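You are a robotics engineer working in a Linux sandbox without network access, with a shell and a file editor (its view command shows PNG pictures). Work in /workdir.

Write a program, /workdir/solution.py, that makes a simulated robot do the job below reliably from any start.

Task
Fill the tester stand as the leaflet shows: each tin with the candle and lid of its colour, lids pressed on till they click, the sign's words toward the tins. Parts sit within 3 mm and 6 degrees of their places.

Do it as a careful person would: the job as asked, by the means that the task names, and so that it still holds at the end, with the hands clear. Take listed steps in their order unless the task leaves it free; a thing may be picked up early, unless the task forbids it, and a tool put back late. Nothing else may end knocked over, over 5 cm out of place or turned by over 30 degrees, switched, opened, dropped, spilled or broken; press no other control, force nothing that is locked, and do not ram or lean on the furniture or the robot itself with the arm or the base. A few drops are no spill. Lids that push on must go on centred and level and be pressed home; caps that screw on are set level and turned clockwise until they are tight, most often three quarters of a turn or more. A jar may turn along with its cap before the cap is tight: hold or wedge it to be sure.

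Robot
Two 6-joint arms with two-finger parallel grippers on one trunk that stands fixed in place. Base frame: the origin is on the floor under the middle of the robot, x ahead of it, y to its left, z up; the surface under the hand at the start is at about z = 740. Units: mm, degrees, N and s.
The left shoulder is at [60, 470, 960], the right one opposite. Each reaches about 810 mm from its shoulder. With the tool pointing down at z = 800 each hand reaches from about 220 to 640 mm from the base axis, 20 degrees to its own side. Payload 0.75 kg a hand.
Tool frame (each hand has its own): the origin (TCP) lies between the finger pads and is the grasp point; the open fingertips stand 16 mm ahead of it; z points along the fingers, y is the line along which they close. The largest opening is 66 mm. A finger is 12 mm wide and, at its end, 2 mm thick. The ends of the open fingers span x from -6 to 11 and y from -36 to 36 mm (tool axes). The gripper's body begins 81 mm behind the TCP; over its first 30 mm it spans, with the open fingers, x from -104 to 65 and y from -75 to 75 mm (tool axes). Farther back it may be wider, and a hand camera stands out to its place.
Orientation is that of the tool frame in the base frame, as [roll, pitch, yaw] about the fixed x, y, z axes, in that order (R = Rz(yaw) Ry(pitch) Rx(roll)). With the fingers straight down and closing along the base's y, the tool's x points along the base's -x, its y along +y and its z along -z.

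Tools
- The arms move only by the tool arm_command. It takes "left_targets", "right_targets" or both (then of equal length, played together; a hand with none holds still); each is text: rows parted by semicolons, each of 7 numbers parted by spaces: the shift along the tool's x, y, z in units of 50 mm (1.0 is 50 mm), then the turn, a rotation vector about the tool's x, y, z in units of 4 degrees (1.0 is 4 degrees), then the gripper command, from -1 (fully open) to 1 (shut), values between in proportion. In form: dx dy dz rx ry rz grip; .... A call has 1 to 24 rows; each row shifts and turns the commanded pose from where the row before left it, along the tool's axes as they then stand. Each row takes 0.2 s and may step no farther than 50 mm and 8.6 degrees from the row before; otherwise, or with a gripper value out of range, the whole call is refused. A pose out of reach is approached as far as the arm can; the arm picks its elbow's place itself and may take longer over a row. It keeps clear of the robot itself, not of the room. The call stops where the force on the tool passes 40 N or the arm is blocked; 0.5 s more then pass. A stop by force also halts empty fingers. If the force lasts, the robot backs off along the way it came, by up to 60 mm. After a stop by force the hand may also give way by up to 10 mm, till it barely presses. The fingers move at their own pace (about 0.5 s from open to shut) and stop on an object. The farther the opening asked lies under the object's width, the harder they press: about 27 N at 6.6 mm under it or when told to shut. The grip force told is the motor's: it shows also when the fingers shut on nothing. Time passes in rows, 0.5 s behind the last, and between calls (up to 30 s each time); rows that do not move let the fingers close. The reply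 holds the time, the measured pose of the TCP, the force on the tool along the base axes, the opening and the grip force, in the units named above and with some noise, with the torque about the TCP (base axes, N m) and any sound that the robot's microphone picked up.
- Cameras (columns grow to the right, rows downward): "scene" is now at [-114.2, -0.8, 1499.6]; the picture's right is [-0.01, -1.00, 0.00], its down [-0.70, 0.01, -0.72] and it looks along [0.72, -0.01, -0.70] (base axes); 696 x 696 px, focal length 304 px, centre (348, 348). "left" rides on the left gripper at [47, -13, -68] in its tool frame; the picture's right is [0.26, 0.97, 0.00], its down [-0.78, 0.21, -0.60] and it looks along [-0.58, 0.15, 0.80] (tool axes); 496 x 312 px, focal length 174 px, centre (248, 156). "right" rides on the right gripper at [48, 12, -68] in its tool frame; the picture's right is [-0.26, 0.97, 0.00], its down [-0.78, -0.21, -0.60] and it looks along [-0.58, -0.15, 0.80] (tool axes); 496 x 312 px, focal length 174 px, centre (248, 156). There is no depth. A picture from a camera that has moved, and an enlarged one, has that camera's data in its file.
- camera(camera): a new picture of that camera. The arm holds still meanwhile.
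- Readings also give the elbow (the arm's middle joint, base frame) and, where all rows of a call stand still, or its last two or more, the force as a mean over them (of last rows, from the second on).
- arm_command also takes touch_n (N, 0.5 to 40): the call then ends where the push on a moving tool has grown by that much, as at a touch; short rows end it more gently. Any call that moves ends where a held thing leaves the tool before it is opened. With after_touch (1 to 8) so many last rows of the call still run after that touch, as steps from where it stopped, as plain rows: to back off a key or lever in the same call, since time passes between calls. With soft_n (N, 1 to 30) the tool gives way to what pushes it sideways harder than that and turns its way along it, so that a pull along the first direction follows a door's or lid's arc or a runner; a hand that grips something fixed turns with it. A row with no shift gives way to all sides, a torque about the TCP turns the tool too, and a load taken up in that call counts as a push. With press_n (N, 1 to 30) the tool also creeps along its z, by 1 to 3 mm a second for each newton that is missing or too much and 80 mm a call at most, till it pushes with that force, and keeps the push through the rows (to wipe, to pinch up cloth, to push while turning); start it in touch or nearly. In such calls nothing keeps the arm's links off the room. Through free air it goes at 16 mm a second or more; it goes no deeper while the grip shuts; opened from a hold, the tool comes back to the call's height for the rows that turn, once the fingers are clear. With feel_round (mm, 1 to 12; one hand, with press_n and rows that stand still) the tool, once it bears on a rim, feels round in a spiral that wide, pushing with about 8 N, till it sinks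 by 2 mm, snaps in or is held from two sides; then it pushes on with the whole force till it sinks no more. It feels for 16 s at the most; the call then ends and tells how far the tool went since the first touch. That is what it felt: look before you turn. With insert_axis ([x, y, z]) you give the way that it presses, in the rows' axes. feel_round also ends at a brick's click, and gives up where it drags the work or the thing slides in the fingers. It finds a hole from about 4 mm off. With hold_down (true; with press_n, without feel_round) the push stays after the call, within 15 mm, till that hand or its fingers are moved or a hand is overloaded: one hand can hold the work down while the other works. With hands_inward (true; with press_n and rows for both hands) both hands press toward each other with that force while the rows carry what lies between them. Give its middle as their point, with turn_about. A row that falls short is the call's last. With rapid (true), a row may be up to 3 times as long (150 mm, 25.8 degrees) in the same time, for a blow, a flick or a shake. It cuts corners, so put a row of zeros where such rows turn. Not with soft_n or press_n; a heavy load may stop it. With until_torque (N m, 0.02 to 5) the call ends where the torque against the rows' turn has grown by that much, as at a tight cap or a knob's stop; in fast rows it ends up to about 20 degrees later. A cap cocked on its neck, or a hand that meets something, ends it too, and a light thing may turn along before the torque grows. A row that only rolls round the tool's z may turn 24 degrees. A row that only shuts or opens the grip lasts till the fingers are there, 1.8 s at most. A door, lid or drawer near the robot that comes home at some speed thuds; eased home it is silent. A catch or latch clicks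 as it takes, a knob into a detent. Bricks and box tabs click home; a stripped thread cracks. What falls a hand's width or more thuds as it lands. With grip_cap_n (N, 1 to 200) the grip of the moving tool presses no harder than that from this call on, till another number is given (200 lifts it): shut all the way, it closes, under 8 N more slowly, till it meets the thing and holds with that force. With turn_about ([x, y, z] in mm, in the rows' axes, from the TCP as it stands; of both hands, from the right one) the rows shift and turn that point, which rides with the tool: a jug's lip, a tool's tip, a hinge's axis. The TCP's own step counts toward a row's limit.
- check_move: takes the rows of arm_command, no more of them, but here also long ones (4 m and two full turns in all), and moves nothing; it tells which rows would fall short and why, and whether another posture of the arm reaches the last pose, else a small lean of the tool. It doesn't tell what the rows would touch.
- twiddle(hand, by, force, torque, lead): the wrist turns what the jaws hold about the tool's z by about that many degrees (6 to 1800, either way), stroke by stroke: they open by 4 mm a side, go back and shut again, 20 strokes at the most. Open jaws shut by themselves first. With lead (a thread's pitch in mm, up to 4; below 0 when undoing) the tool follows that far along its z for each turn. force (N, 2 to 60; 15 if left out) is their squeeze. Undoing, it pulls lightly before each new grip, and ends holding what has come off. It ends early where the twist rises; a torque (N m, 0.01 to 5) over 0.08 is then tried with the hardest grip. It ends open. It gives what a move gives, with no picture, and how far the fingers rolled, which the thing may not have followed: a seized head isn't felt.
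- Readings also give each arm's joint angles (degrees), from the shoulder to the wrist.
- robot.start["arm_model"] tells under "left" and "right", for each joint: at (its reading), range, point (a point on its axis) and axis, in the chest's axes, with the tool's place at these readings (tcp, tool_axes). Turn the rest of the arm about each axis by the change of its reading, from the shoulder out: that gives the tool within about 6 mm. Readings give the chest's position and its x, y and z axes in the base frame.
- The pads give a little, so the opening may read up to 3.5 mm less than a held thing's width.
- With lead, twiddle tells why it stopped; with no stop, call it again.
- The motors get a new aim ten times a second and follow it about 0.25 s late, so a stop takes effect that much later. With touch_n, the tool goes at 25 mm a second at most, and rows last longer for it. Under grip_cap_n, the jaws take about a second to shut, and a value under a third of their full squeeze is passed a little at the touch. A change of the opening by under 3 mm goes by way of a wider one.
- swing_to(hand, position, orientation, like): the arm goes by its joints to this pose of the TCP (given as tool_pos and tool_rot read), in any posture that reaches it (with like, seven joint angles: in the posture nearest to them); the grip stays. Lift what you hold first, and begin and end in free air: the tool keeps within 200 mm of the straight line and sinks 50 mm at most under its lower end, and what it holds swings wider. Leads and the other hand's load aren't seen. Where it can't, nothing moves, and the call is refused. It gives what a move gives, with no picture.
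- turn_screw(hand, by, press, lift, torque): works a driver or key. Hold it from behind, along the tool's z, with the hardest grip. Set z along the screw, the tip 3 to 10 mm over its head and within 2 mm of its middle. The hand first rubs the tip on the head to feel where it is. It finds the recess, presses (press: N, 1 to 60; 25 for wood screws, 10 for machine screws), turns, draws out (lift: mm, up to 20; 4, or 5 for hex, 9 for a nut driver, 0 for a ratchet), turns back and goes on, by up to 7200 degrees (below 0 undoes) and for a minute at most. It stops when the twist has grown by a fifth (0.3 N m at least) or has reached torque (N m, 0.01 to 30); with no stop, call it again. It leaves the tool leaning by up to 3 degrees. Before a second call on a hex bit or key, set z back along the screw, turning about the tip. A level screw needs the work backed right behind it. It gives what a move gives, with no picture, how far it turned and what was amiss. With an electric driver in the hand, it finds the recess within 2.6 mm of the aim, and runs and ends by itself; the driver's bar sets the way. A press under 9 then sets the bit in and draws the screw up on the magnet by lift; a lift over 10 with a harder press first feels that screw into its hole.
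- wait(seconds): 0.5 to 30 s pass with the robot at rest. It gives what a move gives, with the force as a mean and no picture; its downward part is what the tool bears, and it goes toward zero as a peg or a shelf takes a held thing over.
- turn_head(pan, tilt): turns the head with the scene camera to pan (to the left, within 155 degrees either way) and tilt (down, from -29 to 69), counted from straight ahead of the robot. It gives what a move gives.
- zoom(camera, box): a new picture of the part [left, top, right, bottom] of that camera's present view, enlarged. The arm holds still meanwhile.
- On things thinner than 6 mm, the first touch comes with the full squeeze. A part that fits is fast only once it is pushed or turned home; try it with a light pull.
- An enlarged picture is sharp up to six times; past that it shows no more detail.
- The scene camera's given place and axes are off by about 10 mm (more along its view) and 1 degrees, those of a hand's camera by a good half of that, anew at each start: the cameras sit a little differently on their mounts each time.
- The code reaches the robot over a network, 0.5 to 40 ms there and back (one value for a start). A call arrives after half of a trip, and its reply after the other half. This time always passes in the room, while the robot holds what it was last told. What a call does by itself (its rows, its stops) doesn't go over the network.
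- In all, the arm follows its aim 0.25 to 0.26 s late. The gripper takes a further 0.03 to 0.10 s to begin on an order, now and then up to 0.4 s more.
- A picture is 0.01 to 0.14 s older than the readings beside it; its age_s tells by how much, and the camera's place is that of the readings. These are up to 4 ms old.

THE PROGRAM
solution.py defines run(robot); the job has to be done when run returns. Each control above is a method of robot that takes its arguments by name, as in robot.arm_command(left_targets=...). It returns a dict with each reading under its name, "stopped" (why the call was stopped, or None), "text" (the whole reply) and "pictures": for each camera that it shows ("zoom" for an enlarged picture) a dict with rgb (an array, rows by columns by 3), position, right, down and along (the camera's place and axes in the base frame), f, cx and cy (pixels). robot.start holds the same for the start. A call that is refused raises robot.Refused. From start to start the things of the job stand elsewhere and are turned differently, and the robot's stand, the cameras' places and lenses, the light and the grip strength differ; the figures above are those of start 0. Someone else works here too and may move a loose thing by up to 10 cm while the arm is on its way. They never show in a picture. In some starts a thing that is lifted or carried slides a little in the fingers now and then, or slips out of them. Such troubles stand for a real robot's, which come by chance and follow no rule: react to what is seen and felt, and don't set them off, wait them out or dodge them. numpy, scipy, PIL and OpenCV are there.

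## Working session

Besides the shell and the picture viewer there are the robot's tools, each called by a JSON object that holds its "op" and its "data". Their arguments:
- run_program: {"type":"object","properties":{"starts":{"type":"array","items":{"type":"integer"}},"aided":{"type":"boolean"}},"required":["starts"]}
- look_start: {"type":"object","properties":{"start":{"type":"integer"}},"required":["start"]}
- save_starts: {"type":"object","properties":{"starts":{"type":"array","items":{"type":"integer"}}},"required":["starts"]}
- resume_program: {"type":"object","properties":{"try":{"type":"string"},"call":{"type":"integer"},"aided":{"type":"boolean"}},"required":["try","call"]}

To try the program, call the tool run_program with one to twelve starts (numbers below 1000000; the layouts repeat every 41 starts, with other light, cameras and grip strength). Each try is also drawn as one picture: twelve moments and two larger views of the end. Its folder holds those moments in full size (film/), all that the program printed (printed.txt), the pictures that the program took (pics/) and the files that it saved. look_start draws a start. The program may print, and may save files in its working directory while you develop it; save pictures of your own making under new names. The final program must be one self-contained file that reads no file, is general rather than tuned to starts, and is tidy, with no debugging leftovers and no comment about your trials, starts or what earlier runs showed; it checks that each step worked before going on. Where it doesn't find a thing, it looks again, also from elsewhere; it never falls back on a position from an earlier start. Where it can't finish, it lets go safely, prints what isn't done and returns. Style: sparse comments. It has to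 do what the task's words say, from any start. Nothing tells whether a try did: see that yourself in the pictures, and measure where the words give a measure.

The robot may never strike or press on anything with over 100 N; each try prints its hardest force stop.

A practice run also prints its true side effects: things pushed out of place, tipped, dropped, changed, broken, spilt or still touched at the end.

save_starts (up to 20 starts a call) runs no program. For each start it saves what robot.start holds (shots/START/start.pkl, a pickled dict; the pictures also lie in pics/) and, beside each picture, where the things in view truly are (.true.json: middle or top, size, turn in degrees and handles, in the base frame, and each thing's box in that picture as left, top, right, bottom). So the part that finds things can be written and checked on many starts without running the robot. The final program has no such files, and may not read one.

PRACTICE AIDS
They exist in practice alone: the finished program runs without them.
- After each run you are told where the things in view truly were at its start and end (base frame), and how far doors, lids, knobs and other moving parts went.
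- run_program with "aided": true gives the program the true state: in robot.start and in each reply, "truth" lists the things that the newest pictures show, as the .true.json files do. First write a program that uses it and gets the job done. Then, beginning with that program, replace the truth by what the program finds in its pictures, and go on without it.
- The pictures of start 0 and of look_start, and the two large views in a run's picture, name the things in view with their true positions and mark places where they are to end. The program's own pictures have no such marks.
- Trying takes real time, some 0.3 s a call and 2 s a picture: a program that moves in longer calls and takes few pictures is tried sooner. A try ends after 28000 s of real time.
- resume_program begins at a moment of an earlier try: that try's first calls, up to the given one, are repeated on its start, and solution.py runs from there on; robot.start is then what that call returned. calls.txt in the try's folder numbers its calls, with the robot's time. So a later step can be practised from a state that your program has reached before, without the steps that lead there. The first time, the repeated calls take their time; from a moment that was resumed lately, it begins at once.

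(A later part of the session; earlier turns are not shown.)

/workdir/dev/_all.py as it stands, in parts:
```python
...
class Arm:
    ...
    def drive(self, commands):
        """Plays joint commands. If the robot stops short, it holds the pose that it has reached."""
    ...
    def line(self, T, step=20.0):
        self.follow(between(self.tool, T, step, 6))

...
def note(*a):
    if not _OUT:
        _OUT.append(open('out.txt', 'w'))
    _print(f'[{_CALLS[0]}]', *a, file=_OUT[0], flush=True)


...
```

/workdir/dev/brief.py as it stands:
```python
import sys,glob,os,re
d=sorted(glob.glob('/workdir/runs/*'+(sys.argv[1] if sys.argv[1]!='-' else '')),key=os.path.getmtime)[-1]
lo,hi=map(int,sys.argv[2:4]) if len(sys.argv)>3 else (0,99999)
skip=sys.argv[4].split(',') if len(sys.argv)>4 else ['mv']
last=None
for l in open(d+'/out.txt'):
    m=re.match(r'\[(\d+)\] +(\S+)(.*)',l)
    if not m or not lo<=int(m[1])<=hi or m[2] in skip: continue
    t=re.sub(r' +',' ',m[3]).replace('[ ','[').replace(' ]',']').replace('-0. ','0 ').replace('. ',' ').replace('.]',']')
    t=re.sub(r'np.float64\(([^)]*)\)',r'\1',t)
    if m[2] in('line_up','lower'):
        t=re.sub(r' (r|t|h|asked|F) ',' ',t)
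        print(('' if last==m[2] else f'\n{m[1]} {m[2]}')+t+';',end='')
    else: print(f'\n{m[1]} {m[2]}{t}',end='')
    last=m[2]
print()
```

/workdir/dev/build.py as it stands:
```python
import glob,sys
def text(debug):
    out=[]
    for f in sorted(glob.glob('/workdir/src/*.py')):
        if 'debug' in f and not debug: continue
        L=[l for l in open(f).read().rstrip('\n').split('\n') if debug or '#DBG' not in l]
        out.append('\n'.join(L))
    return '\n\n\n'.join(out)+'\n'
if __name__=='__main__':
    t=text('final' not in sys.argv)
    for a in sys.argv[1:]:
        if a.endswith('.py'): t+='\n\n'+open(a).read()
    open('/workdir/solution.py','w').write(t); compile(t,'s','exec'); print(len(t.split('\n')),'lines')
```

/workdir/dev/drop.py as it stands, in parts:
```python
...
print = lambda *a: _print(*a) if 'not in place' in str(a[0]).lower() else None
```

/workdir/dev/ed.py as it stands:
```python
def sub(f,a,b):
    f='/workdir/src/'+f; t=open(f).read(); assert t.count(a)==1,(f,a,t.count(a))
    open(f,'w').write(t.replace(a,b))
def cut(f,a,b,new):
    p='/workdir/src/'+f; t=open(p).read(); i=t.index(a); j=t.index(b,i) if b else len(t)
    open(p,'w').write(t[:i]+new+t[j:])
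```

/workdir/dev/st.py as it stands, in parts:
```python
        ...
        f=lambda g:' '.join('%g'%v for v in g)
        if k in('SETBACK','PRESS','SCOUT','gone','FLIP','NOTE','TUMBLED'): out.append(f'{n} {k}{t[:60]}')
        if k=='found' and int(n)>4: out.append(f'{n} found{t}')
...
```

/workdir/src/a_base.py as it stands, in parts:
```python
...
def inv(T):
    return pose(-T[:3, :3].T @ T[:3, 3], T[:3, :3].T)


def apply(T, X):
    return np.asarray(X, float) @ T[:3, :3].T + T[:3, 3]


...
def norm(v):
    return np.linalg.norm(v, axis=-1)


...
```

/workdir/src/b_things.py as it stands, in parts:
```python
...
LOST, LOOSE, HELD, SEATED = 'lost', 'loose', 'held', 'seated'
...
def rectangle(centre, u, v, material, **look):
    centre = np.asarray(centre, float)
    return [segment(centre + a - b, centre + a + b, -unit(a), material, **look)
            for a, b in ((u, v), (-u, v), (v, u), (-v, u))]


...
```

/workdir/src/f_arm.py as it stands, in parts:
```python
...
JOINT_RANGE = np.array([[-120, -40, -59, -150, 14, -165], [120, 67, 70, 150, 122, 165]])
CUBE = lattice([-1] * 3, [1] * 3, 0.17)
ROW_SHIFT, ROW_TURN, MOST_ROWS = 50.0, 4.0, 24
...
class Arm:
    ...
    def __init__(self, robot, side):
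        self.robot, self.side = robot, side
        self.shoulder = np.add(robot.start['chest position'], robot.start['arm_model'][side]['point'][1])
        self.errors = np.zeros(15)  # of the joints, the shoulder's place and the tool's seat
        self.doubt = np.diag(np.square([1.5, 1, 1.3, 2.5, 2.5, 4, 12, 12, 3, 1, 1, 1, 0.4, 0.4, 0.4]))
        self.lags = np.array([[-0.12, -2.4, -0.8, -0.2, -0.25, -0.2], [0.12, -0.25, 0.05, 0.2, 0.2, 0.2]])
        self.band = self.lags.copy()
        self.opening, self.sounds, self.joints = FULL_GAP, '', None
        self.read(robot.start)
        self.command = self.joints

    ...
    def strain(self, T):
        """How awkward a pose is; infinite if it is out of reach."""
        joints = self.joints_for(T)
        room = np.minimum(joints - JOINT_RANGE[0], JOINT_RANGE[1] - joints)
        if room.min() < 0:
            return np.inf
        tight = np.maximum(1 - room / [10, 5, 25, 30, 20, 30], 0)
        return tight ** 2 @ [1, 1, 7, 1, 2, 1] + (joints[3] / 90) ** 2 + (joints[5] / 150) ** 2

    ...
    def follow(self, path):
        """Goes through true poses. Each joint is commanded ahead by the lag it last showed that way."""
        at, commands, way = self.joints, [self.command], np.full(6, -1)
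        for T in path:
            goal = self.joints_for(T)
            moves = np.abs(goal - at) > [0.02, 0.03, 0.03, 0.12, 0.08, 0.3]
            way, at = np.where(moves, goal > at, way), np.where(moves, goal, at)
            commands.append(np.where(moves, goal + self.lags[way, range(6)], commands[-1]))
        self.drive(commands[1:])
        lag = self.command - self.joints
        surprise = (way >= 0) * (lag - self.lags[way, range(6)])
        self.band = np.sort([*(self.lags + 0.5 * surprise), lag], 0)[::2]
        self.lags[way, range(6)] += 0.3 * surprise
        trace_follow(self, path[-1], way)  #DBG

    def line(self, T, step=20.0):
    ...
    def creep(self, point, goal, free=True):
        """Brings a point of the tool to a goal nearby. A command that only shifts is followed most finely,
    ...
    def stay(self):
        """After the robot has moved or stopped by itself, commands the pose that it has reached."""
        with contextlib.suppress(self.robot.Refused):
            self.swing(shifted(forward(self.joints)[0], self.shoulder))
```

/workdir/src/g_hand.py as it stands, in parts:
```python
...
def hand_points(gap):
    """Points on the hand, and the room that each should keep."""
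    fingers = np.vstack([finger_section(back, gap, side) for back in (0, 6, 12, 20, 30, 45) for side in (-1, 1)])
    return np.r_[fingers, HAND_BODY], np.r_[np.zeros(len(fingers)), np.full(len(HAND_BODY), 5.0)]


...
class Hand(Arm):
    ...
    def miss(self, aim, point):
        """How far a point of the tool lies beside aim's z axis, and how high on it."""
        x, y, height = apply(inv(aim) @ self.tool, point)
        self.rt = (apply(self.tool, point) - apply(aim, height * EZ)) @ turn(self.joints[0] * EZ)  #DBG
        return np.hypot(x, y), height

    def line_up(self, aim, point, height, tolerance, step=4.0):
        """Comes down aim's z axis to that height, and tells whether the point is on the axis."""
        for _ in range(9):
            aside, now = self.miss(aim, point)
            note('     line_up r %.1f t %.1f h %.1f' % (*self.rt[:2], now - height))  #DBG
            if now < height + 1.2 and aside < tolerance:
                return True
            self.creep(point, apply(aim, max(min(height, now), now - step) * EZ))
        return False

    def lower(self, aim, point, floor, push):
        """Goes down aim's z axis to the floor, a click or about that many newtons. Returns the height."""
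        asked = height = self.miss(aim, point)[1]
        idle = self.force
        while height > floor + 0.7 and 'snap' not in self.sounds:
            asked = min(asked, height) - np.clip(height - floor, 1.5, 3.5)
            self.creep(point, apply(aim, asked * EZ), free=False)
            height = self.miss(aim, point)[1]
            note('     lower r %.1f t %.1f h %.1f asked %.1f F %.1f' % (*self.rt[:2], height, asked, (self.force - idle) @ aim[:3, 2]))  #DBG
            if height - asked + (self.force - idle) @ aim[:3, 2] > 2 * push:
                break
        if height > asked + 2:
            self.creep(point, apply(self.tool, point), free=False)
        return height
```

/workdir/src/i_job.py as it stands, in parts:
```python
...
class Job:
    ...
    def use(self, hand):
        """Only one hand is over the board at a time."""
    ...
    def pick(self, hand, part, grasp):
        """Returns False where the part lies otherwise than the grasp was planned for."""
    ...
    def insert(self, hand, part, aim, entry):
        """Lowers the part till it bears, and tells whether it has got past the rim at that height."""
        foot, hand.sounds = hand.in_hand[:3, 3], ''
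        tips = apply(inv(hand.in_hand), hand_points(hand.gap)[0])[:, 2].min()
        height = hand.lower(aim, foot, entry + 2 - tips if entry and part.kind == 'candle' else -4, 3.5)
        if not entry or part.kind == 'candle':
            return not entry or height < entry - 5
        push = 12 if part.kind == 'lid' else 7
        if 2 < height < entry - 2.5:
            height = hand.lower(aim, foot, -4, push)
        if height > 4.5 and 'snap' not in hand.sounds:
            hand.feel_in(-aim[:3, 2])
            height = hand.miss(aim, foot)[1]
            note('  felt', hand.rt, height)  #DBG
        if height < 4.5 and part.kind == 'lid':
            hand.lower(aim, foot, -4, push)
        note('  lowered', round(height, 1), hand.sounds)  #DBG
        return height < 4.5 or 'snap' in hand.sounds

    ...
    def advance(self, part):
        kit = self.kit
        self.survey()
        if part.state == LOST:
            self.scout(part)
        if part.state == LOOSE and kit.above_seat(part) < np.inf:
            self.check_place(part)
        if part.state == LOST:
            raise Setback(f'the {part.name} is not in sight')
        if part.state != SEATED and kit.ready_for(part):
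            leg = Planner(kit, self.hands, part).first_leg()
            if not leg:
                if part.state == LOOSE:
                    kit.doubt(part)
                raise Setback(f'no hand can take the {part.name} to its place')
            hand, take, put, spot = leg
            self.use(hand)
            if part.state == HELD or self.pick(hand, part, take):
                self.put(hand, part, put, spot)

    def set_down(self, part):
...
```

```bash
cd /workdir/dev; python3 brief.py 033_start47 568 597 look,like,survey,held,face,'!!' | cut -c1-200 | head -50; grep -n "mount" ../runs/033_start47/out.txt | cut -c1-30
cat > t25.py <<'E'
import pickle,glob,sys,numpy as np
np.set_printoptions(suppress=True,precision=2,linewidth=200)
L={};Q=[]
for d in sum([glob.glob(f'/workdir/runs/{r}*') for r in sys.argv[1:]],[]):
    try: f=open(d+'/drive.pkl','rb')
    except: continue
    while 1:
        try: r=pickle.load(f)
        except EOFError: break
        n,side,c0,j0,cs,c1,j1,F,lags,a,b,held=r
        L.setdefault((a,b if a=='creep' else ''),[]).append(c1-j1); Q.append(np.r_[lags[0],lags[1]])
for k,v in L.items():
    print(k,len(v)); print(np.percentile(v,[0,0.5,5,95,99.5,100],axis=0))
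print(np.percentile(Q,[0,0.5,5,95,99.5,100],axis=0))
E
python3 t25.py 029 028 027
```

```text
568 PICK green lid right 17
569 mv r [508.6 -151.2 793.2] err [-3.3 -3.7 -2.8 -0.4 0.5 -0.3] F [2 1 3] gap 65.9 ++++-- lag [0.35 1.06 -0.83 0.03 -0.69 0.24] q [31 40 -9 16 45 -47]
570 inspect green lid [0 0 0 0 0 -0] [0.73, 0.65] z 749.0 tilt 0.0
571 mv r [513.7 -144.1 778.8] err [1.1 3 5.8 0.2 -0.4 -0.4] F [-6 -2 6] gap 65.9 .+-+-- lag [0.07 1.36 -1.4 0.35 -0.89 -0.56] q [32 42 -10 17 43 -47]
572 inspect green lid [0 0 0 0 0 -0] [0.73, 0.66] z 749.0 tilt 0.0
572 line_up 3.2 2.0 12.7;
573 mv r [512 -142.5 778.2] err [0 0 0 0 0 0] F [8 7 10] gap 65.8 ..... lag [-0.14 0.87 -0.01 -0.43 -0.59 -1] q [32 41 -8 18 41 -48]
573 line_up 2.8 4.0 12.2;
574 mv r [512.4 -142 778.5] err [0 0 0 0 0 0] F [-2 3 11] gap 65.9 ..... lag [-0.4 2.19 -1.21 -0.98 -0.43 -0.63] q [31 41 -8 19 41 -49]
574 line_up 3.3 4.3 12.5;
575 mv r [513.9 -141.4 778.9] err [0 0 0 0 0 0] F [4 7 18] gap 65.9 ..... lag [-0.56 2.57 -0.14 -1.33 -0.48 -1.21] q [31 41 -7 20 39 -50]
575 line_up 4.9 4.1 12.9;
576 mv r [513.4 -141.3 779.3] err [0 0 0 0 0 0] F [5 10 23] gap 65.9 ..... lag [-0.82 2.99 0.3 -1.66 -0.47 -1.75] q [31 40 -6 21 38 -51]
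576 line_up 4.5 4.4 13.3;
577 mv r [513.5 -141.2 779.6] err [0 0 0 0 0 0] F [6 12 28] gap 65.9 ..... lag [-1.13 3.41 0.85 -1.81 -0.56 -2.43] q [31 40 -5 22 36 -51]
577 line_up 4.7 4.5 13.6;
578 mv r [512.8 -141.2 780.1] err [0 0 0 0 0 0] F [8 16 33] gap 65.9 ..... lag [-1.47 4 1.09 -2.26 -0.4 -3.14] q [31 39 -4 24 35 -52]
578 line_up 4.0 4.8 14.1;
580 mv r [512.5 -140.4 781.5] err [0 0 0 0 0 0] F [-1 -1 5] gap 65.9 ..... lag [0.01 -0.06 0.03 -0.1 -0.07 0] q [31 39 -3 25 34 -53]
580 SETBACK the right arm stopped: stopped in row 2 (right hand): the force on the tool passed its limit at 40 N (the readings are from after the stop); the commanded pose is now the measured one
581 mv r [515.9 -139.9 809.1] err [3.4 0.6 -7.4 -0.6 0.1 -0.2] F [-1 -1 -3] gap 65.9 .---++ lag [-0.05 -2.71 -0.55 0.59 0.03 -0.34] q [31 37 -5 22 38 -50]
582 mv r [300.2 -598.6 982.2] err [4.3 1.5 -2.8 0 0.1 0.6] F [0 0 3] gap 65.9 -++--- lag [-0.13 0.24 0.02 0.05 -0.28 0.07] q [-30 -16 29 2 75 -29]
583 PICK green lid right 17
584 mv r [509.4 -147.6 786.8] err [-2.2 -0.2 -9.2 -0.3 0.5 0.2] F [2 2 1] gap 65.9 ++++-- lag [0.17 -0.11 -0.31 -0.09 -0.12 0.39] q [31 41 -9 16 45 -48]
585 inspect green lid [0 0 0 0 0 -0] [0.75, 0.67] z 749.0 tilt 0.0
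586 mv r [507.2 -144.7 765.5] err [-5 2.5 -7.5 -0.5 0.7 0.1] F [0 0 3] gap 65.9 -+++-- lag [-0.16 -0.25 -0.18 0.24 -0.46 -0.18] q [32 43 -9 17 43 -48]
587 inspect green lid [0 0 0 0 0 0] [0.65, 0.58] z 749.0 tilt 0.0
587 line_up -2.6 4.2 -0.6;
588 mv r [509.5 -148.1 760.3] err [0 0 0 0 0 0] F [0 0 1] gap 65.9 ..... lag [-0.21 -0.41 -0.16 0.43 -0.33 -0.23] q [31 44 -9 17 43 -49]
588 line_up -2.7 0.0 -5.7;
589 mv r [513.8 -145.8 759.8] err [0 0 0 0 0 0] F [-7 -3 1] gap 65.9 ..... lag [-0.19 -0.43 -0.88 0.12 0.08 0.12] q [31 45 -11 17 44 -48]
589 line_up 2.2 -0.3 -6.2;
590 mv r [514.3 -145.1 760.8] err [0 0 0 0 0 0] F [-5 -3 0] gap 65.9 ..... lag [0.09 -0.96 -0.62 0.11 0.14 0.21] q [31 45 -12 16 44 -48]
590 line_up 3.0 0.0 -5.2;
591 mv r [513.2 -145.8 762] err [0 0 0 0 0 0] F [-4 -4 -1] gap 65.9 ..... lag [-0.03 -1.46 -0.57 0.21 0.02 0.11] q [31 45 -12 16 45 -47]
591 line_up 1.6 0.0 -4.0; 1.6 0.0 8.2;
592 mv r [514.5 -144 758.6] err [0 0 0 0 0 0] F [2 0 2] gap 65.9 ..... lag [0.07 -0.62 0.54 0.43 -0.6 -0.28] q [31 45 -11 17 43 -48]
592 line_up 3.7 0.9 4.8;
593 mv r [511.1 -146.2 753.7] err [0 0 0 0 0 0] F [4 3 5] gap 65.9 ..... lag [-0.25 -0.73 0.41 0.37 -0.46 -0.25] q [31 45 -10 17 42 -49]
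593 line_up -0.3 0.8 -0.1;
594 inspect green lid [0 0 0 0 0 0] [0.71, 0.63] z 749.0 tilt 0.0
595 gripped 55.3 [0.32 0 -0.43]
596 mv r [511 -145 774.3] err [1.2 -0.4 -7.2 0 0.4 -0] F [-2 1 -3] gap 55.3 .---++ lag [-0.2 -2.84 -0.76 -0.4 0.09 0.47] q [31 43 -11 17 45 -49]
597 PUT green lid True
18:[7] mount [ 7.06  0.88 -4.6
21:[9] mount [ 6.98  1.25 -4.8
24:[11] mount [ 7.12  1.14 -4.
77:[47] mount [ 7.73  0.65 -7.
80:[49] mount [ 7.72  0.57 -7.
83:[51] mount [ 7.66  0.36 -7.
('follow', '') 1242
[[-1.71 -3.82 -3.38 -2.04 -1.29 -2.33]
 [-1.06 -3.53 -2.2  -1.62 -1.09 -1.79]
 [-0.36 -3.15 -1.24 -0.64 -0.74 -0.82]
 [ 0.3   1.02  0.45  0.56  0.54  0.86]
 [ 1.2   1.27  1.03  1.5   1.03  1.76]
 [ 1.45  1.39  1.81  2.07  1.77  2.3 ]]
('creep', 'line_up') 982
[[-1.35 -3.13 -3.14 -1.82 -1.38 -2.06]
 [-1.04 -2.87 -2.64 -1.67 -1.18 -1.78]
 [-0.37 -1.22 -1.16 -0.67 -0.82 -0.8 ]
 [ 0.35  0.95  0.53  0.46  0.39  0.9 ]
 [ 0.73  1.28  1.1   1.05  0.82  1.48]
 [ 1.    1.55  1.39  1.23  0.99  2.29]]
('creep', 'lower') 673
[[-1.34 -2.09 -2.84 -1.09 -1.51 -1.85]
 [-0.74 -1.61 -1.68 -0.77 -1.25 -1.72]
 [-0.33 -0.81 -1.13 -0.51 -0.89 -0.96]
 [ 0.32  1.27  0.61  0.39  0.35  0.85]
 [ 0.57  2.19  1.06  0.77  0.94  1.58]
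 [ 0.7   2.72  1.23  1.1   1.57  2.36]]
[[-0.98 -3.28 -2.54 -1.14 -0.98 -1.21 -0.67 -0.67 -0.66 -0.74 -0.49 -1.21]
 [-0.72 -3.27 -2.42 -0.89 -0.93 -1.21 -0.61 -0.65 -0.53 -0.5  -0.32 -0.7 ]
 [-0.29 -3.11 -1.21 -0.5  -0.66 -0.61 -0.19 -0.5  -0.33 -0.29 -0.13 -0.24]
 [ 0.17 -1.63 -0.39  0.1   0.14  0.62  0.33  0.92  0.39  0.4   0.52  0.49]
 [ 0.82 -1.5  -0.27  0.47  0.51  0.88  0.39  1.08  0.82  0.57  0.82  0.78]
 [ 0.82 -1.33 -0.27  0.73  0.6   0.98  0.44  1.13  0.82  0.69  1.06  0.83]]
```

```bash
cd /workdir/dev; cat > t26.py <<'E'
import pickle,glob,sys,numpy as np
import cv2
np.set_printoptions(suppress=True,precision=2,linewidth=200)
ds=sum([sorted(glob.glob(f'/workdir/runs/{r}*')) for r in sys.argv[1:]],[])
W,H=230,110
im=np.full((H*len(ds),W*6,3),255,np.uint8)
for i,d in enumerate(ds):
    f=open(d+'/drive.pkl','rb'); R=[]
    while 1:
        try: R.append(pickle.load(f))
        except EOFError: break
    N=R[-1][0]; q=np.array([r[6] for r in R]); print(d[-11:],q.min(0).round(),q.max(0).round())
    for j in range(6):
        cv2.rectangle(im,(j*W,i*H),(j*W+W,i*H+H),(0,0,0))
        for v in(-1,0,1): cv2.line(im,(j*W,int(i*H+H/2-v*18)),(j*W+W,int(i*H+H/2-v*18)),(210,210,210))
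        for r in R:
            v=np.clip((r[5]-r[6])[j],-3,3)
            cv2.circle(im,(int(j*W+r[0]/N*(W-2)),int(i*H+H/2-v*18)),1,(255,0,0) if r[1]=='left' else (0,0,255),-1)
    cv2.putText(im,d[-11:],(2,i*H+12),0,.4,(0,0,0))
cv2.imwrite('m.png',im)
E
python3 t26.py 029 033
```

```text
029_start12 [-56. -17. -39. -21.  29. -85.] [ 64.  57.  36.  49.  78. 127.]
029_start13 [ -54.  -19.  -44.  -39.   30. -143.] [ 67.  61.  37.  17.  87. 139.]
029_start14 [ -58.  -16.  -44.  -38.   29. -140.] [ 63.  61.  34.  48.  84. 142.]
029_start15 [ -65.  -18.  -38.  -49.   23. -108.] [ 57.  56.  42.  40.  77. 133.]
029_start17 [ -63.  -16.  -47.  -49.   27. -132.] [ 58.  63.  30.  45.  86. 110.]
029_start18 [-64. -17. -47. -23.  27. -87.] [ 64.  59.  38.  36.  80. 132.]
/029_start8 [ -56.  -16.  -44.  -39.   23. -103.] [69. 60. 35. 43. 79. 64.]
033_start42 [ -56.  -16.  -39.  -27.   30. -115.] [ 69.  57.  34.  41.  87. 145.]
033_start45 [ -59.  -18.  -42.  -35.   30. -109.] [57. 59. 37. 52. 79. 77.]
033_start47 [ -68.  -17.  -78.  -92.   18. -165.] [ 63.  69.  30.  75.  81. 134.]
033_start48 [ -59.  -13.  -46.  -57.   29. -127.] [ 64.  58.  42.  35.  86. 125.]
```

View /workdir/dev/m.png

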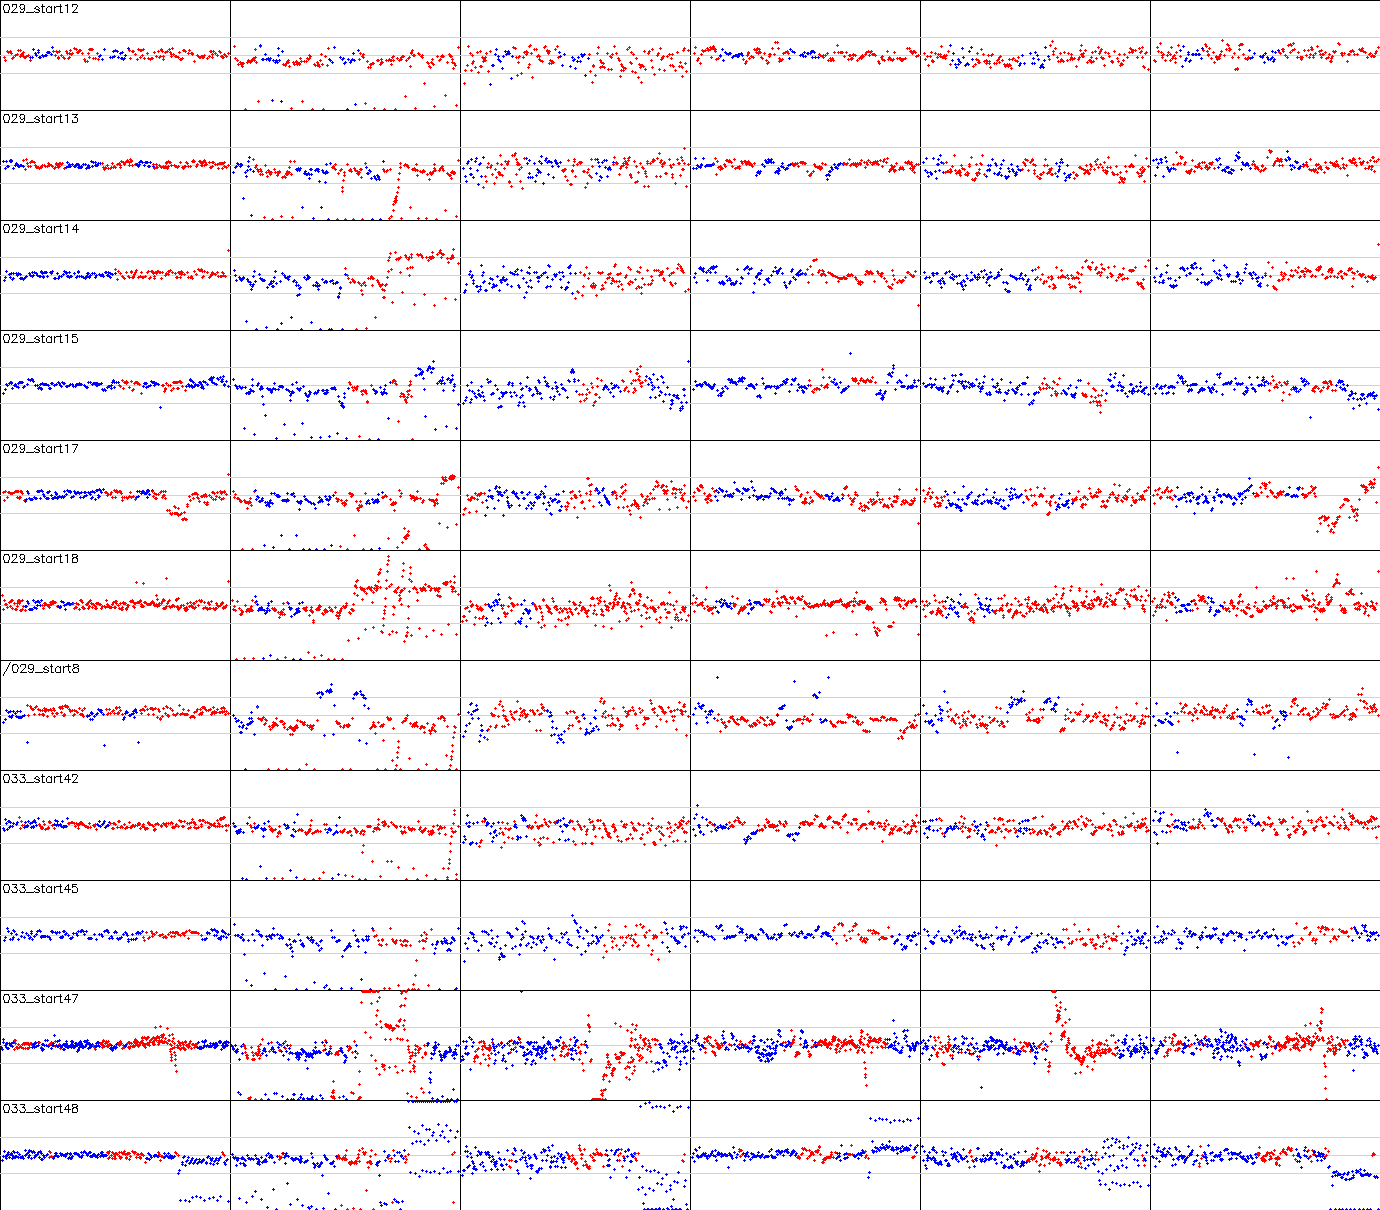

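```bash
cd /workdir/dev; python3 brief.py 033_start48 322 385 look,like,survey,held,face,inspect,line_up,lower | cut -c1-200 | head -60; grep -n -i -E "swing|refus" ../runs/033_start48/calls.txt | cut -c1-260 | head; grep -n -i -E "swing|refus" ../runs/033_start4[27]/calls.txt | cut -c1-200 | head -12
```

```text
322 mv r [457.1 -34.1 799.3] err [0 0 0 0 0 0] F [-1 -1 4] gap 55.7 ..... lag [-0.15 -0.08 0.07 -0.07 -0.56 0.33] q [49 53 -36 -8 63 28]
323 mv r [457.8 -33.6 799.3] err [0 0 0 0 0 0] F [-2 -2 7] gap 55.7 ..... lag [0.1 0.26 -0.05 0.03 -0.51 0.38] q [49 53 -36 -8 62 28]
324 mv r [457.7 -33.5 799] err [0 0 0 0 0 0] F [-1 -2 5] gap 55.3 ..... lag [0.04 -0.48 0.02 0.12 0.12 0.23] q [49 53 -36 -8 62 28]
325 !! {'stopped': 'stopped in row 2 (right hand): it sank and bears again, or is held from two sides; the commanded pose is now the measured one', 'the right tool went since the first touch': [-0.1, 
326 mv r [457.8 -33.7 788.9] err [0 0 0 0 0 0] F [-2 -1 7] gap 55.3 ..... lag [0.02 0.03 -0.07 -0.03 0.07 -0] q [49 54 -36 -8 62 29]
326 felt [1.4 -0.91 0] -1.8255786475068803
326 lowered -1.8 snap
328 mv r [455.3 -34 815.1] err [-2 -0.5 -6.1 -0.3 0.6 -0.1] F [-1 0 -2] gap 64.5 .--++- lag [-0.02 -3.14 -0.65 -0.16 0.16 -0.01] q [49 52 -38 -8 66 28]
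329 CHECK green lid True [0.8 -0.4 0]
332 mv r [296.1 -599.2 986.5] err [0.2 0.9 1.5 -0.4 -0.2 0.3] F [0 0 4] gap 64.5 -+++-- lag [-0.43 0.01 0.04 0.16 -0.26 -0.27] q [-24 -11 23 -2 78 -24]
332 PICK sign left 35
334 mv l [348.2 -128 853.8] err [1.6 0.7 -2.2 0.2 0.1 0.4] F [1 -2 2] gap 26.0 -++--+ lag [-0.17 -0.55 0.23 -0.2 -0.43 0.33] q [-57 54 -43 -22 52 43]
336 mv l [347.7 -127.6 831.4] err [1.3 1 -1.6 0.1 -0.1 0.1] F [1 -2 1] gap 26.0 -++--+ lag [-0.22 -0.44 0 -0.12 -0.32 -0.01] q [-57 55 -41 -23 49 45]
338 mv l [346 -129.2 824.7] err [0 0 0 0 0 0] F [-5 7 0] gap 26.0 ..... lag [-0.18 -0.56 -0.6 0.07 -0.04 -0.35] q [-58 56 -41 -22 49 45]
339 mv l [346.2 -130.2 818.9] err [0 0 0 0 0 0] F [-1 2 2] gap 26.0 ..... lag [0.07 -0.43 -0.29 -0.11 -0.24 0.06] q [-58 57 -41 -23 48 45]
340 mv l [346.3 -129.3 812.1] err [0 0 0 0 0 0] F [-2 4 2] gap 26.0 ..... lag [0.1 -0.43 -0.56 -0.08 -0.29 0.05] q [-58 57 -41 -23 48 45]
341 mv l [347.5 -129.5 806.1] err [0 0 0 0 0 0] F [-2 4 1] gap 26.0 ..... lag [0.05 -0.39 -0.57 -0.11 -0.23 -0.09] q [-58 58 -41 -23 47 46]
342 mv l [346.6 -127.9 802.5] err [0 0 0 0 0 0] F [4 -4 0] gap 26.0 ..... lag [-0.27 -1.15 -0.24 0.08 -0.22 -0.38] q [-58 58 -41 -23 47 46]
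344 gripped 2.7 [-3.32 0 0.57]
345 mv l [344.4 -126 827.4] err [-2 1.6 -2.8 0.6 -0.1 -0.2] F [0 1 -4] gap 2.7 .--++- lag [-0.05 -2.64 -1.25 -0.31 0.14 -0.12] q [-58 56 -41 -22 50 44]
347 mv l [374.6 -35.9 875.3] err [-0.6 -1.2 0.4 -0.2 0.2 -0.3] F [4 -7 -1] gap 2.7 --++-- lag [-0.15 -2.82 0.27 0.54 -0.42 -0.69] q [-59 38 -20 10 48 -13]
351 NOTE DROP sign 0.6 [([412.0, -103.0, 760.0], 98)]
351 SETBACK dropped
352 mv l [374.5 -35.8 912.1] err [-0.3 -0.4 0.8 -0.1 -0.1 0.1] F [-1 -1 -3] gap 0.0 .---++ lag [-0.09 -2.72 -0.79 -0.2 0.15 0.26] q [-59 36 -23 9 53 -13]
354 mv l [295.2 599.6 987.2] err [-0.8 -0.5 2.2 0.1 -0.4 -0.1] F [0 0 2] gap 66.1 +++--+ lag [-0.03 0.18 0.03 0.01 -0.42 -0.04] q [26 -13 26 2 78 26]
355 SCOUT sign
356 mv l [405.7 43.7 872.5] err [0.1 -0.7 -0.8 -0.1 -0.1 0.4] F [1 -2 2] gap 66.1 -++--+ lag [-0.05 -0.32 0.13 -0.18 -0.24 0.43] q [-50 40 -26 2 68 1]
357 mv l [421.6 81.8 883.5] err [0.4 -0.7 1 -0.2 -0.1 -0.2] F [5 -6 0] gap 66.1 +-+--+ lag [-0.02 -2.74 0.25 0.06 -0.33 -0.07] q [-46 35 -20 1 66 5]
358 CHECK sign False [0 0 0]
359 mv l [365.7 -68.2 836.2] err [-0.8 1.1 -1.3 0.1 0.1 0.2] F [0 -1 1] gap 66.1 -++--- lag [-0.08 -0.12 -0.3 -0.14 -0.17 0.2] q [-59 47 -29 1 48 2]
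360 TUMBLED sign 0.34 [390 -101 758] 81
362 mv l [295.8 600.2 987.5] err [-0.2 0.3 2.5 0 -0.2 0.1] F [0 1 2] gap 66.1 +++--+ lag [-0.09 -0.01 0.31 0.03 -0.65 -0.17] q [27 -13 25 1 79 26]
363 mv r [516.1 -501.6 842.7] err [-0.7 -0.4 -0.2 0 0 -0.1] F [0 0 2] gap 64.5 ++++-+ lag [0.15 -0.17 -0.05 0.05 -0.31 0.26] q [-3 27 2 -3 53 3]
364 TUMBLED sign 0.01 [560 -521 749] 48
365 mv r [367.9 -40 842.6] err [-0.7 -0.5 -0.4 0 0 -0] F [1 0 2] gap 64.5 ++++-- lag [0.05 -0.05 -0.3 0.04 -0.08 -0.14] q [53 37 -16 -2 60 -0]
366 TUMBLED sign 0.16 [410 -44 732] 97
367 mv r [428.4 -64.7 841.5] err [-1.1 0.5 -1.5 -0.3 0.2 -0] F [0 1 2] gap 64.5 -+++-- lag [-0.31 -0.38 0.11 0.02 -0.48 -0.1] q [47 42 -25 -1 64 -0]
368 TUMBLED sign 0.57 [395 -103 759] 80
368 PICK sign right 60
369 mv r [385.5 -117.4 806.5] err [1.9 -1 1.3 -0.2 -0.1 0] F [0 0 2] gap 64.5 -+++-- lag [-0.07 -0.2 0.31 0.55 -0.69 -0.37] q [42 28 11 15 34 -15]
370 FLIP sign 0.95 -2.27
371 SETBACK no hand can take the sign to its place
372 mv r [384.6 -118.2 842.9] err [-0.1 -0.3 0.6 -0.1 -0.2 0.2] F [0 1 -3] gap 64.5 .---++ lag [-0.11 -2.66 -0.63 0.05 0.21 0.26] q [42 24 10 13 39 -13]
373 mv r [295.8 -600.1 986.5] err [-0.2 0 1.5 -0.3 -0.5 0] F [0 0 2] gap 64.5 -++--- lag [-0.16 0.24 -0.09 -0.01 -0.16 0.01] q [-25 -11 23 -1 78 -25]
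374 SCOUT sign
375 mv l [406.2 44.9 872.4] err [0.1 1.3 -0.9 0.1 0 0.4] F [1 -1 1] gap 66.1 -++--+ lag [-0.16 -0.01 -0.33 -0.08 -0.15 0.13] q [-49 40 -27 1 68 1]
376 mv l [420.9 82.2 884.4] err [-0.9 -0.4 2.1 -0.1 0 0] F [6 -6 -0] gap 66.1 +-+--+ lag [0.07 -2.45 -0.17 -0.04 -0.32 0.19] q [-45 35 -21 0 67 5]
377 CHECK sign False [0 0 0]
378 mv l [366.5 -68.9 835.7] err [0.1 0.8 -1.7 0.5 -0.1 -0.2] F [1 0 2] gap 66.1 -+++-- lag [-0.09 -0.35 0.18 -0.07 -0.76 -0.03] q [-59 47 -30 1 49 2]
379 TUMBLED sign 0.48 [391 -103 759] 97
379 FLIP sign 0.75 1.26
379 SETBACK no hand can take the sign to its place
380 mv l [364.3 -69.3 868.4] err [-1.4 0.5 -1.6 0.1 0.1 -0.1] F [0 1 -3] gap 66.1 .--.+ lag [-0.02 -2.57 -1.25 -0.01 0.33 -0.1] q [-59 45 -32 1 54 2]
382 mv l [296.2 600.2 986.2] err [0.2 0.1 1.3 0.1 -0.4 -0.1] F [0 0 3] gap 66.1 +++--+ lag [-0.07 0.15 -0.07 0.04 -0.23 -0.32] q [27 -13 25 1 78 27]
383 SCOUT sign
384 mv l [406.1 42.5 872.2] err [0.4 -0.3 -1.1 0.1 0.1 0.2] F [1 -2 3] gap 66.1 -++--+ lag [-0.14 -0.39 0.33 0.09 -0.6 -0.03] q [-49 40 -27 1 69 1]
385 mv l [422.4 81.3 882.7] err [0.1 -0.2 0.5 0.1 -0.1 0] F [6 -5 0] gap 66.1 +-+--+ lag [0.06 -2.66 0.24 -0.19 -0.58 0.16] q [-45 36 -21 0 67 6]
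1:1 2.0 s swing_to
2:2 4.3 s swing_to
326:326 395.1 s swing_to
../runs/033_start42/calls.txt:1:1 2.4 s swing_to
../runs/033_start42/calls.txt:2:2 4.6 s swing_to
../runs/033_start42/calls.txt:94:94 129.9 s swing_to
../runs/033_start47/calls.txt:1:1 2.1 s swing_to
../runs/033_start47/calls.txt:2:2 4.3 s swing_to
../runs/033_start47/calls.txt:580:580 898.8 s swing_to
../runs/033_start47/calls.txt:678:678 1028.2 s swing_to
```

```bash
cd /workdir/dev; python3 brief.py 033_start48 398 425 look,like,survey,held,face,inspect,line_up,lower | cut -c1-200 | head -40; python3 - <<'E'
import pickle
s=pickle.load(open('/workdir/shots/0/start.pkl','rb'))
print(s['arm_model']['left']['range'])
E
```

```text
399 mv l [295.8 600.2 987.9] err [-0.2 0.1 2.9 0.2 -0.3 0.1] F [0 -1 3] gap 66.1 +++--+ lag [-0.09 0.23 0.09 0.13 -0.54 -0.18] q [27 -13 25 1 79 27]
400 mv r [516.3 -500.4 841.8] err [-0.2 0.6 -1.1 0.3 -0.1 -0.1] F [2 0 1] gap 64.5 ++++-+ lag [0.14 -0.09 -0.19 -0.16 -0.04 0.37] q [-3 27 2 -1 52 2]
401 TUMBLED sign 0.01 [557 -535 777] 0
402 mv r [368.8 -41.8 840.6] err [0.7 -0.4 -2.3 -0.2 0.1 -0] F [0 1 2] gap 64.5 ++++-- lag [0.15 -0.4 0.1 0.21 -0.27 -0.08] q [53 37 -16 -1 60 -1]
403 TUMBLED sign 0.22 [371 -44 781] 96
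404 mv r [286.3 38.5 840.8] err [-0.6 0.1 -2.1 0.1 0.1 -0.2] F [2 1 2] gap 64.5 ++++- lag [0.09 -0.25 -0.28 0 0.15 -0.02] q [64 42 -25 -1 63 -1]
405 TUMBLED sign 0.51 [138 120 778] 74
407 mv r [296.1 -600.2 987] err [0.1 -0.2 2.1 0 -0.3 0] F [0 0 2] gap 64.5 -+++-- lag [-0.03 0.03 0.09 -0.18 -0.26 0.22] q [-25 -10 23 -1 78 -25]
407 PICK sign left 50
409 mv l [146 143.2 863.8] err [2.5 7 14.8 -1.5 -1.9 -0.7] F [-3 2 1] gap 66.1 -+---+ lag [-1.04 3.4 -1.93 -1.25 -0.91 -0.7] q [-41 26 28 -57 81 -122]
410 SETBACK the sign is no longer where it was
411 mv l [143.5 146.3 922.2] err [-2.5 3.1 23.3 -2.8 -2.6 -2] F [0 0 -4] gap 66.1 .--++- lag [-0.87 1.55 -1.24 -0.97 -1.44 -0.64] q [-41 17 27 -55 86 -127]
413 mv l [303.3 608.2 989.2] err [7.2 8.8 4.3 -2.1 -0.8 -0.3] F [0 0 2] gap 66.1 ++++-+ lag [-2.51 -0.98 2.68 2.05 -1.62 -3.73] q [29 -11 22 -1 80 30]
415 SCOUT sign
416 mv l [400.7 44.8 888.7] err [-5 3.6 15.4 -1.2 -0.3 0.4] F [1 0 1] gap 66.1 -++--+ lag [-0.43 3.44 -1.8 0.23 -0.16 -1.19] q [-49 37 -25 0 68 1]
417 mv l [410 79.5 914.3] err [-5.9 -1.6 15.6 -1.3 -0.2 -0.4] F [6 -6 -0] gap 66.1 +-+--+ lag [-0.55 0.64 -0.66 0.76 -1.04 -1.67] q [-46 31 -19 -1 67 6]
418 CHECK sign False [0 0 0]
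419 mv l [362.4 -68.6 848.5] err [-3.9 2.2 11 -0.5 -1.2 -1.3] F [0 -1 2] gap 66.1 -+++-- lag [-0.13 3.64 -2.7 0.12 0.43 -0.95] q [-59 45 -27 1 48 3]
420 TUMBLED sign 0.63 [392 -104 755] 100
420 FLIP sign 0.76 1.16
420 SETBACK no hand can take the sign to its place
421 mv l [359.8 -66.9 893.6] err [-2.5 2.5 10.6 -1 -0.5 -0.1] F [-1 0 -3] gap 66.1 .--.+ lag [-0.08 1.31 -3.29 0.2 0.73 -0.95] q [-59 40 -28 0 52 3]
423 mv l [308.4 609.3 989] err [12.4 9.8 4 -1.8 -0.4 0.2] F [1 1 1] gap 66.1 +++--+ lag [-2.51 -1.05 2.85 1.91 -1.65 -3.66] q [29 -10 22 -1 80 29]
424 SCOUT sign
425 mv l [405.3 46.9 885.3] err [-0.7 6.1 12 -0.7 -0.7 1.2] F [0 0 2] gap 66.1 -++--+ lag [-0.58 3.65 -2.18 0.43 0.06 -1.15] q [-49 37 -25 1 68 1]
[[-175.0, 175.0], [-104.0, 70.0], [0.0, 0.0], [2.0, 178.0], [-175.0, 175.0], [-105.0, 126.0], [-175.0, 175.0]]
```

```bash
cd /workdir/dev; python3 t13.py > /tmp/t13_before.txt 2>&1; tail -5 /tmp/t13_before.txt | cut -c1-250; python3 - <<'E'
from ed import *
sub('f_arm.py',"""CUBE = lattice""","""USUAL_LAGS = np.array([[-0.12, -2.4, -0.8, -0.2, -0.25, -0.2], [0.12, -0.25, 0.05, 0.2, 0.2, 0.2]])
CUBE = lattice""")
sub('f_arm.py',"""        self.lags = np.array([[-0.12, -2.4, -0.8, -0.2, -0.25, -0.2], [0.12, -0.25, 0.05, 0.2, 0.2, 0.2]])
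        self.band = self.lags.copy()
""","""        self.lags, self.band = USUAL_LAGS.copy(), USUAL_LAGS.copy()
""")
sub('f_arm.py',"""        lag = self.command - self.joints
        surprise =""","""        lag = self.command - self.joints
        if (np.abs(lag - lag.clip(*USUAL_LAGS)) > [0.8, 1.5, 1.3, 1.3, 1.2, 1.5]).any():
            note('RESYNC', lag)  #DBG
            self.stay()
            return
        surprise =""")
sub('f_arm.py',"""        return tight ** 2 @ [1, 1, 7, 1, 2, 1] + (joints""","""        return tight ** 2 @ [1, 1, 7, 1, 2, 1] + 20 * tight[2] ** 8 + (joints""")
sub('g_hand.py',"""        for _ in range(9):
            aside, now = self.miss(aim, point)""","""        idle = self.force
        for _ in range(9):
            aside, now = self.miss(aim, point)""")
sub('g_hand.py',"""                return True
            self.creep(point, apply(aim, max(""","""                return True
            if (self.force - idle) @ aim[:3, 2] > 11:
                note('BLOCKED', self.force, idle)  #DBG
                break
            self.creep(point, apply(aim, max(""")
sub('i_job.py',"""        tips = apply(inv(hand.in_hand), hand_points(hand.gap)[0])[:, 2].min()
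""","""        fingers = apply(inv(hand.in_hand), hand_points(hand.gap)[0])
        tips = fingers[norm(fingers[:, :2]) < 40, 2].min()
""")
sub('i_job.py',"""            hand, take, put, spot = leg
            self.use(hand)
            if part.state == HELD or self.pick(hand, part, take):
""","""            hand, take, put, spot = leg
            reliable = hand.calibrated
            self.use(hand)
            if part.state == HELD or reliable and self.pick(hand, part, take):
""")
E
sed -i "s/'SETBACK','PRESS'/'SETBACK','RESYNC','BLOCKED','PRESS'/" st.py
python3 t13.py > /tmp/t13_after.txt 2>&1; diff /tmp/t13_before.txt /tmp/t13_after.txt | grep '^>' | cut -c1-220 | head -32
```

```text
26 L40(3) L30(1) L17(1) L40(4) L30(2) L17(1) R24(1) L30(1) R10(3)L17 R35(3) 10s
27 L35(2) L10(3)R10 R0(0) L35(3) R10(0) R17(1) R17(1) R10(1) R10(0) R24w(3) 9s
28 R17(0) R35(2) L10(4)R24 L40(3) L17(4)R24 R0(1) R17(0) R10(0) R0(0) R24(1) 11s
29 L0(0) L10(0) L24(0) L0(0) L17(1) L24(2) R17(1) R30(3) R10(4)L24 R50w(9) 9s
30 L10(0) L17(0) L30(2) L10(0) L17(1) L30(2) R40(4) R17(0) R17(1) R24w(3) 8s
Still running in the background as job /tmp/bash_jobs.1000/b1e30079122c (pid 7047).
```

```bash
cd /workdir/dev; diff <(sed 's/([0-9]*)//g; s/ [0-9]*s$//' /tmp/t13_before.txt) <(sed 's/([0-9]*)//g; s/ [0-9]*s$//' /tmp/t13_after.txt); python3 - <<'E'
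from ed import *
sub('i_job.py',"< 40, 2].min()","< 40, 2].min(initial=part.height)")
E
python3 build.py
```

```text
4c4
< 3 L24 R35 L24R24 L24 L35 L10R24 R40 R24 R17 R50
---
> 3 L24 R35 L24R24 L24 L35 L10R24 R40 R24 R17 R55
11c11
< 10 L17 L30 L40 L17 L30 L40 L17 L30 R17 R55
---
> 10 L17 L30 L40 L17 L30 L40 L17 L30 R17 R60
1917 lines
```

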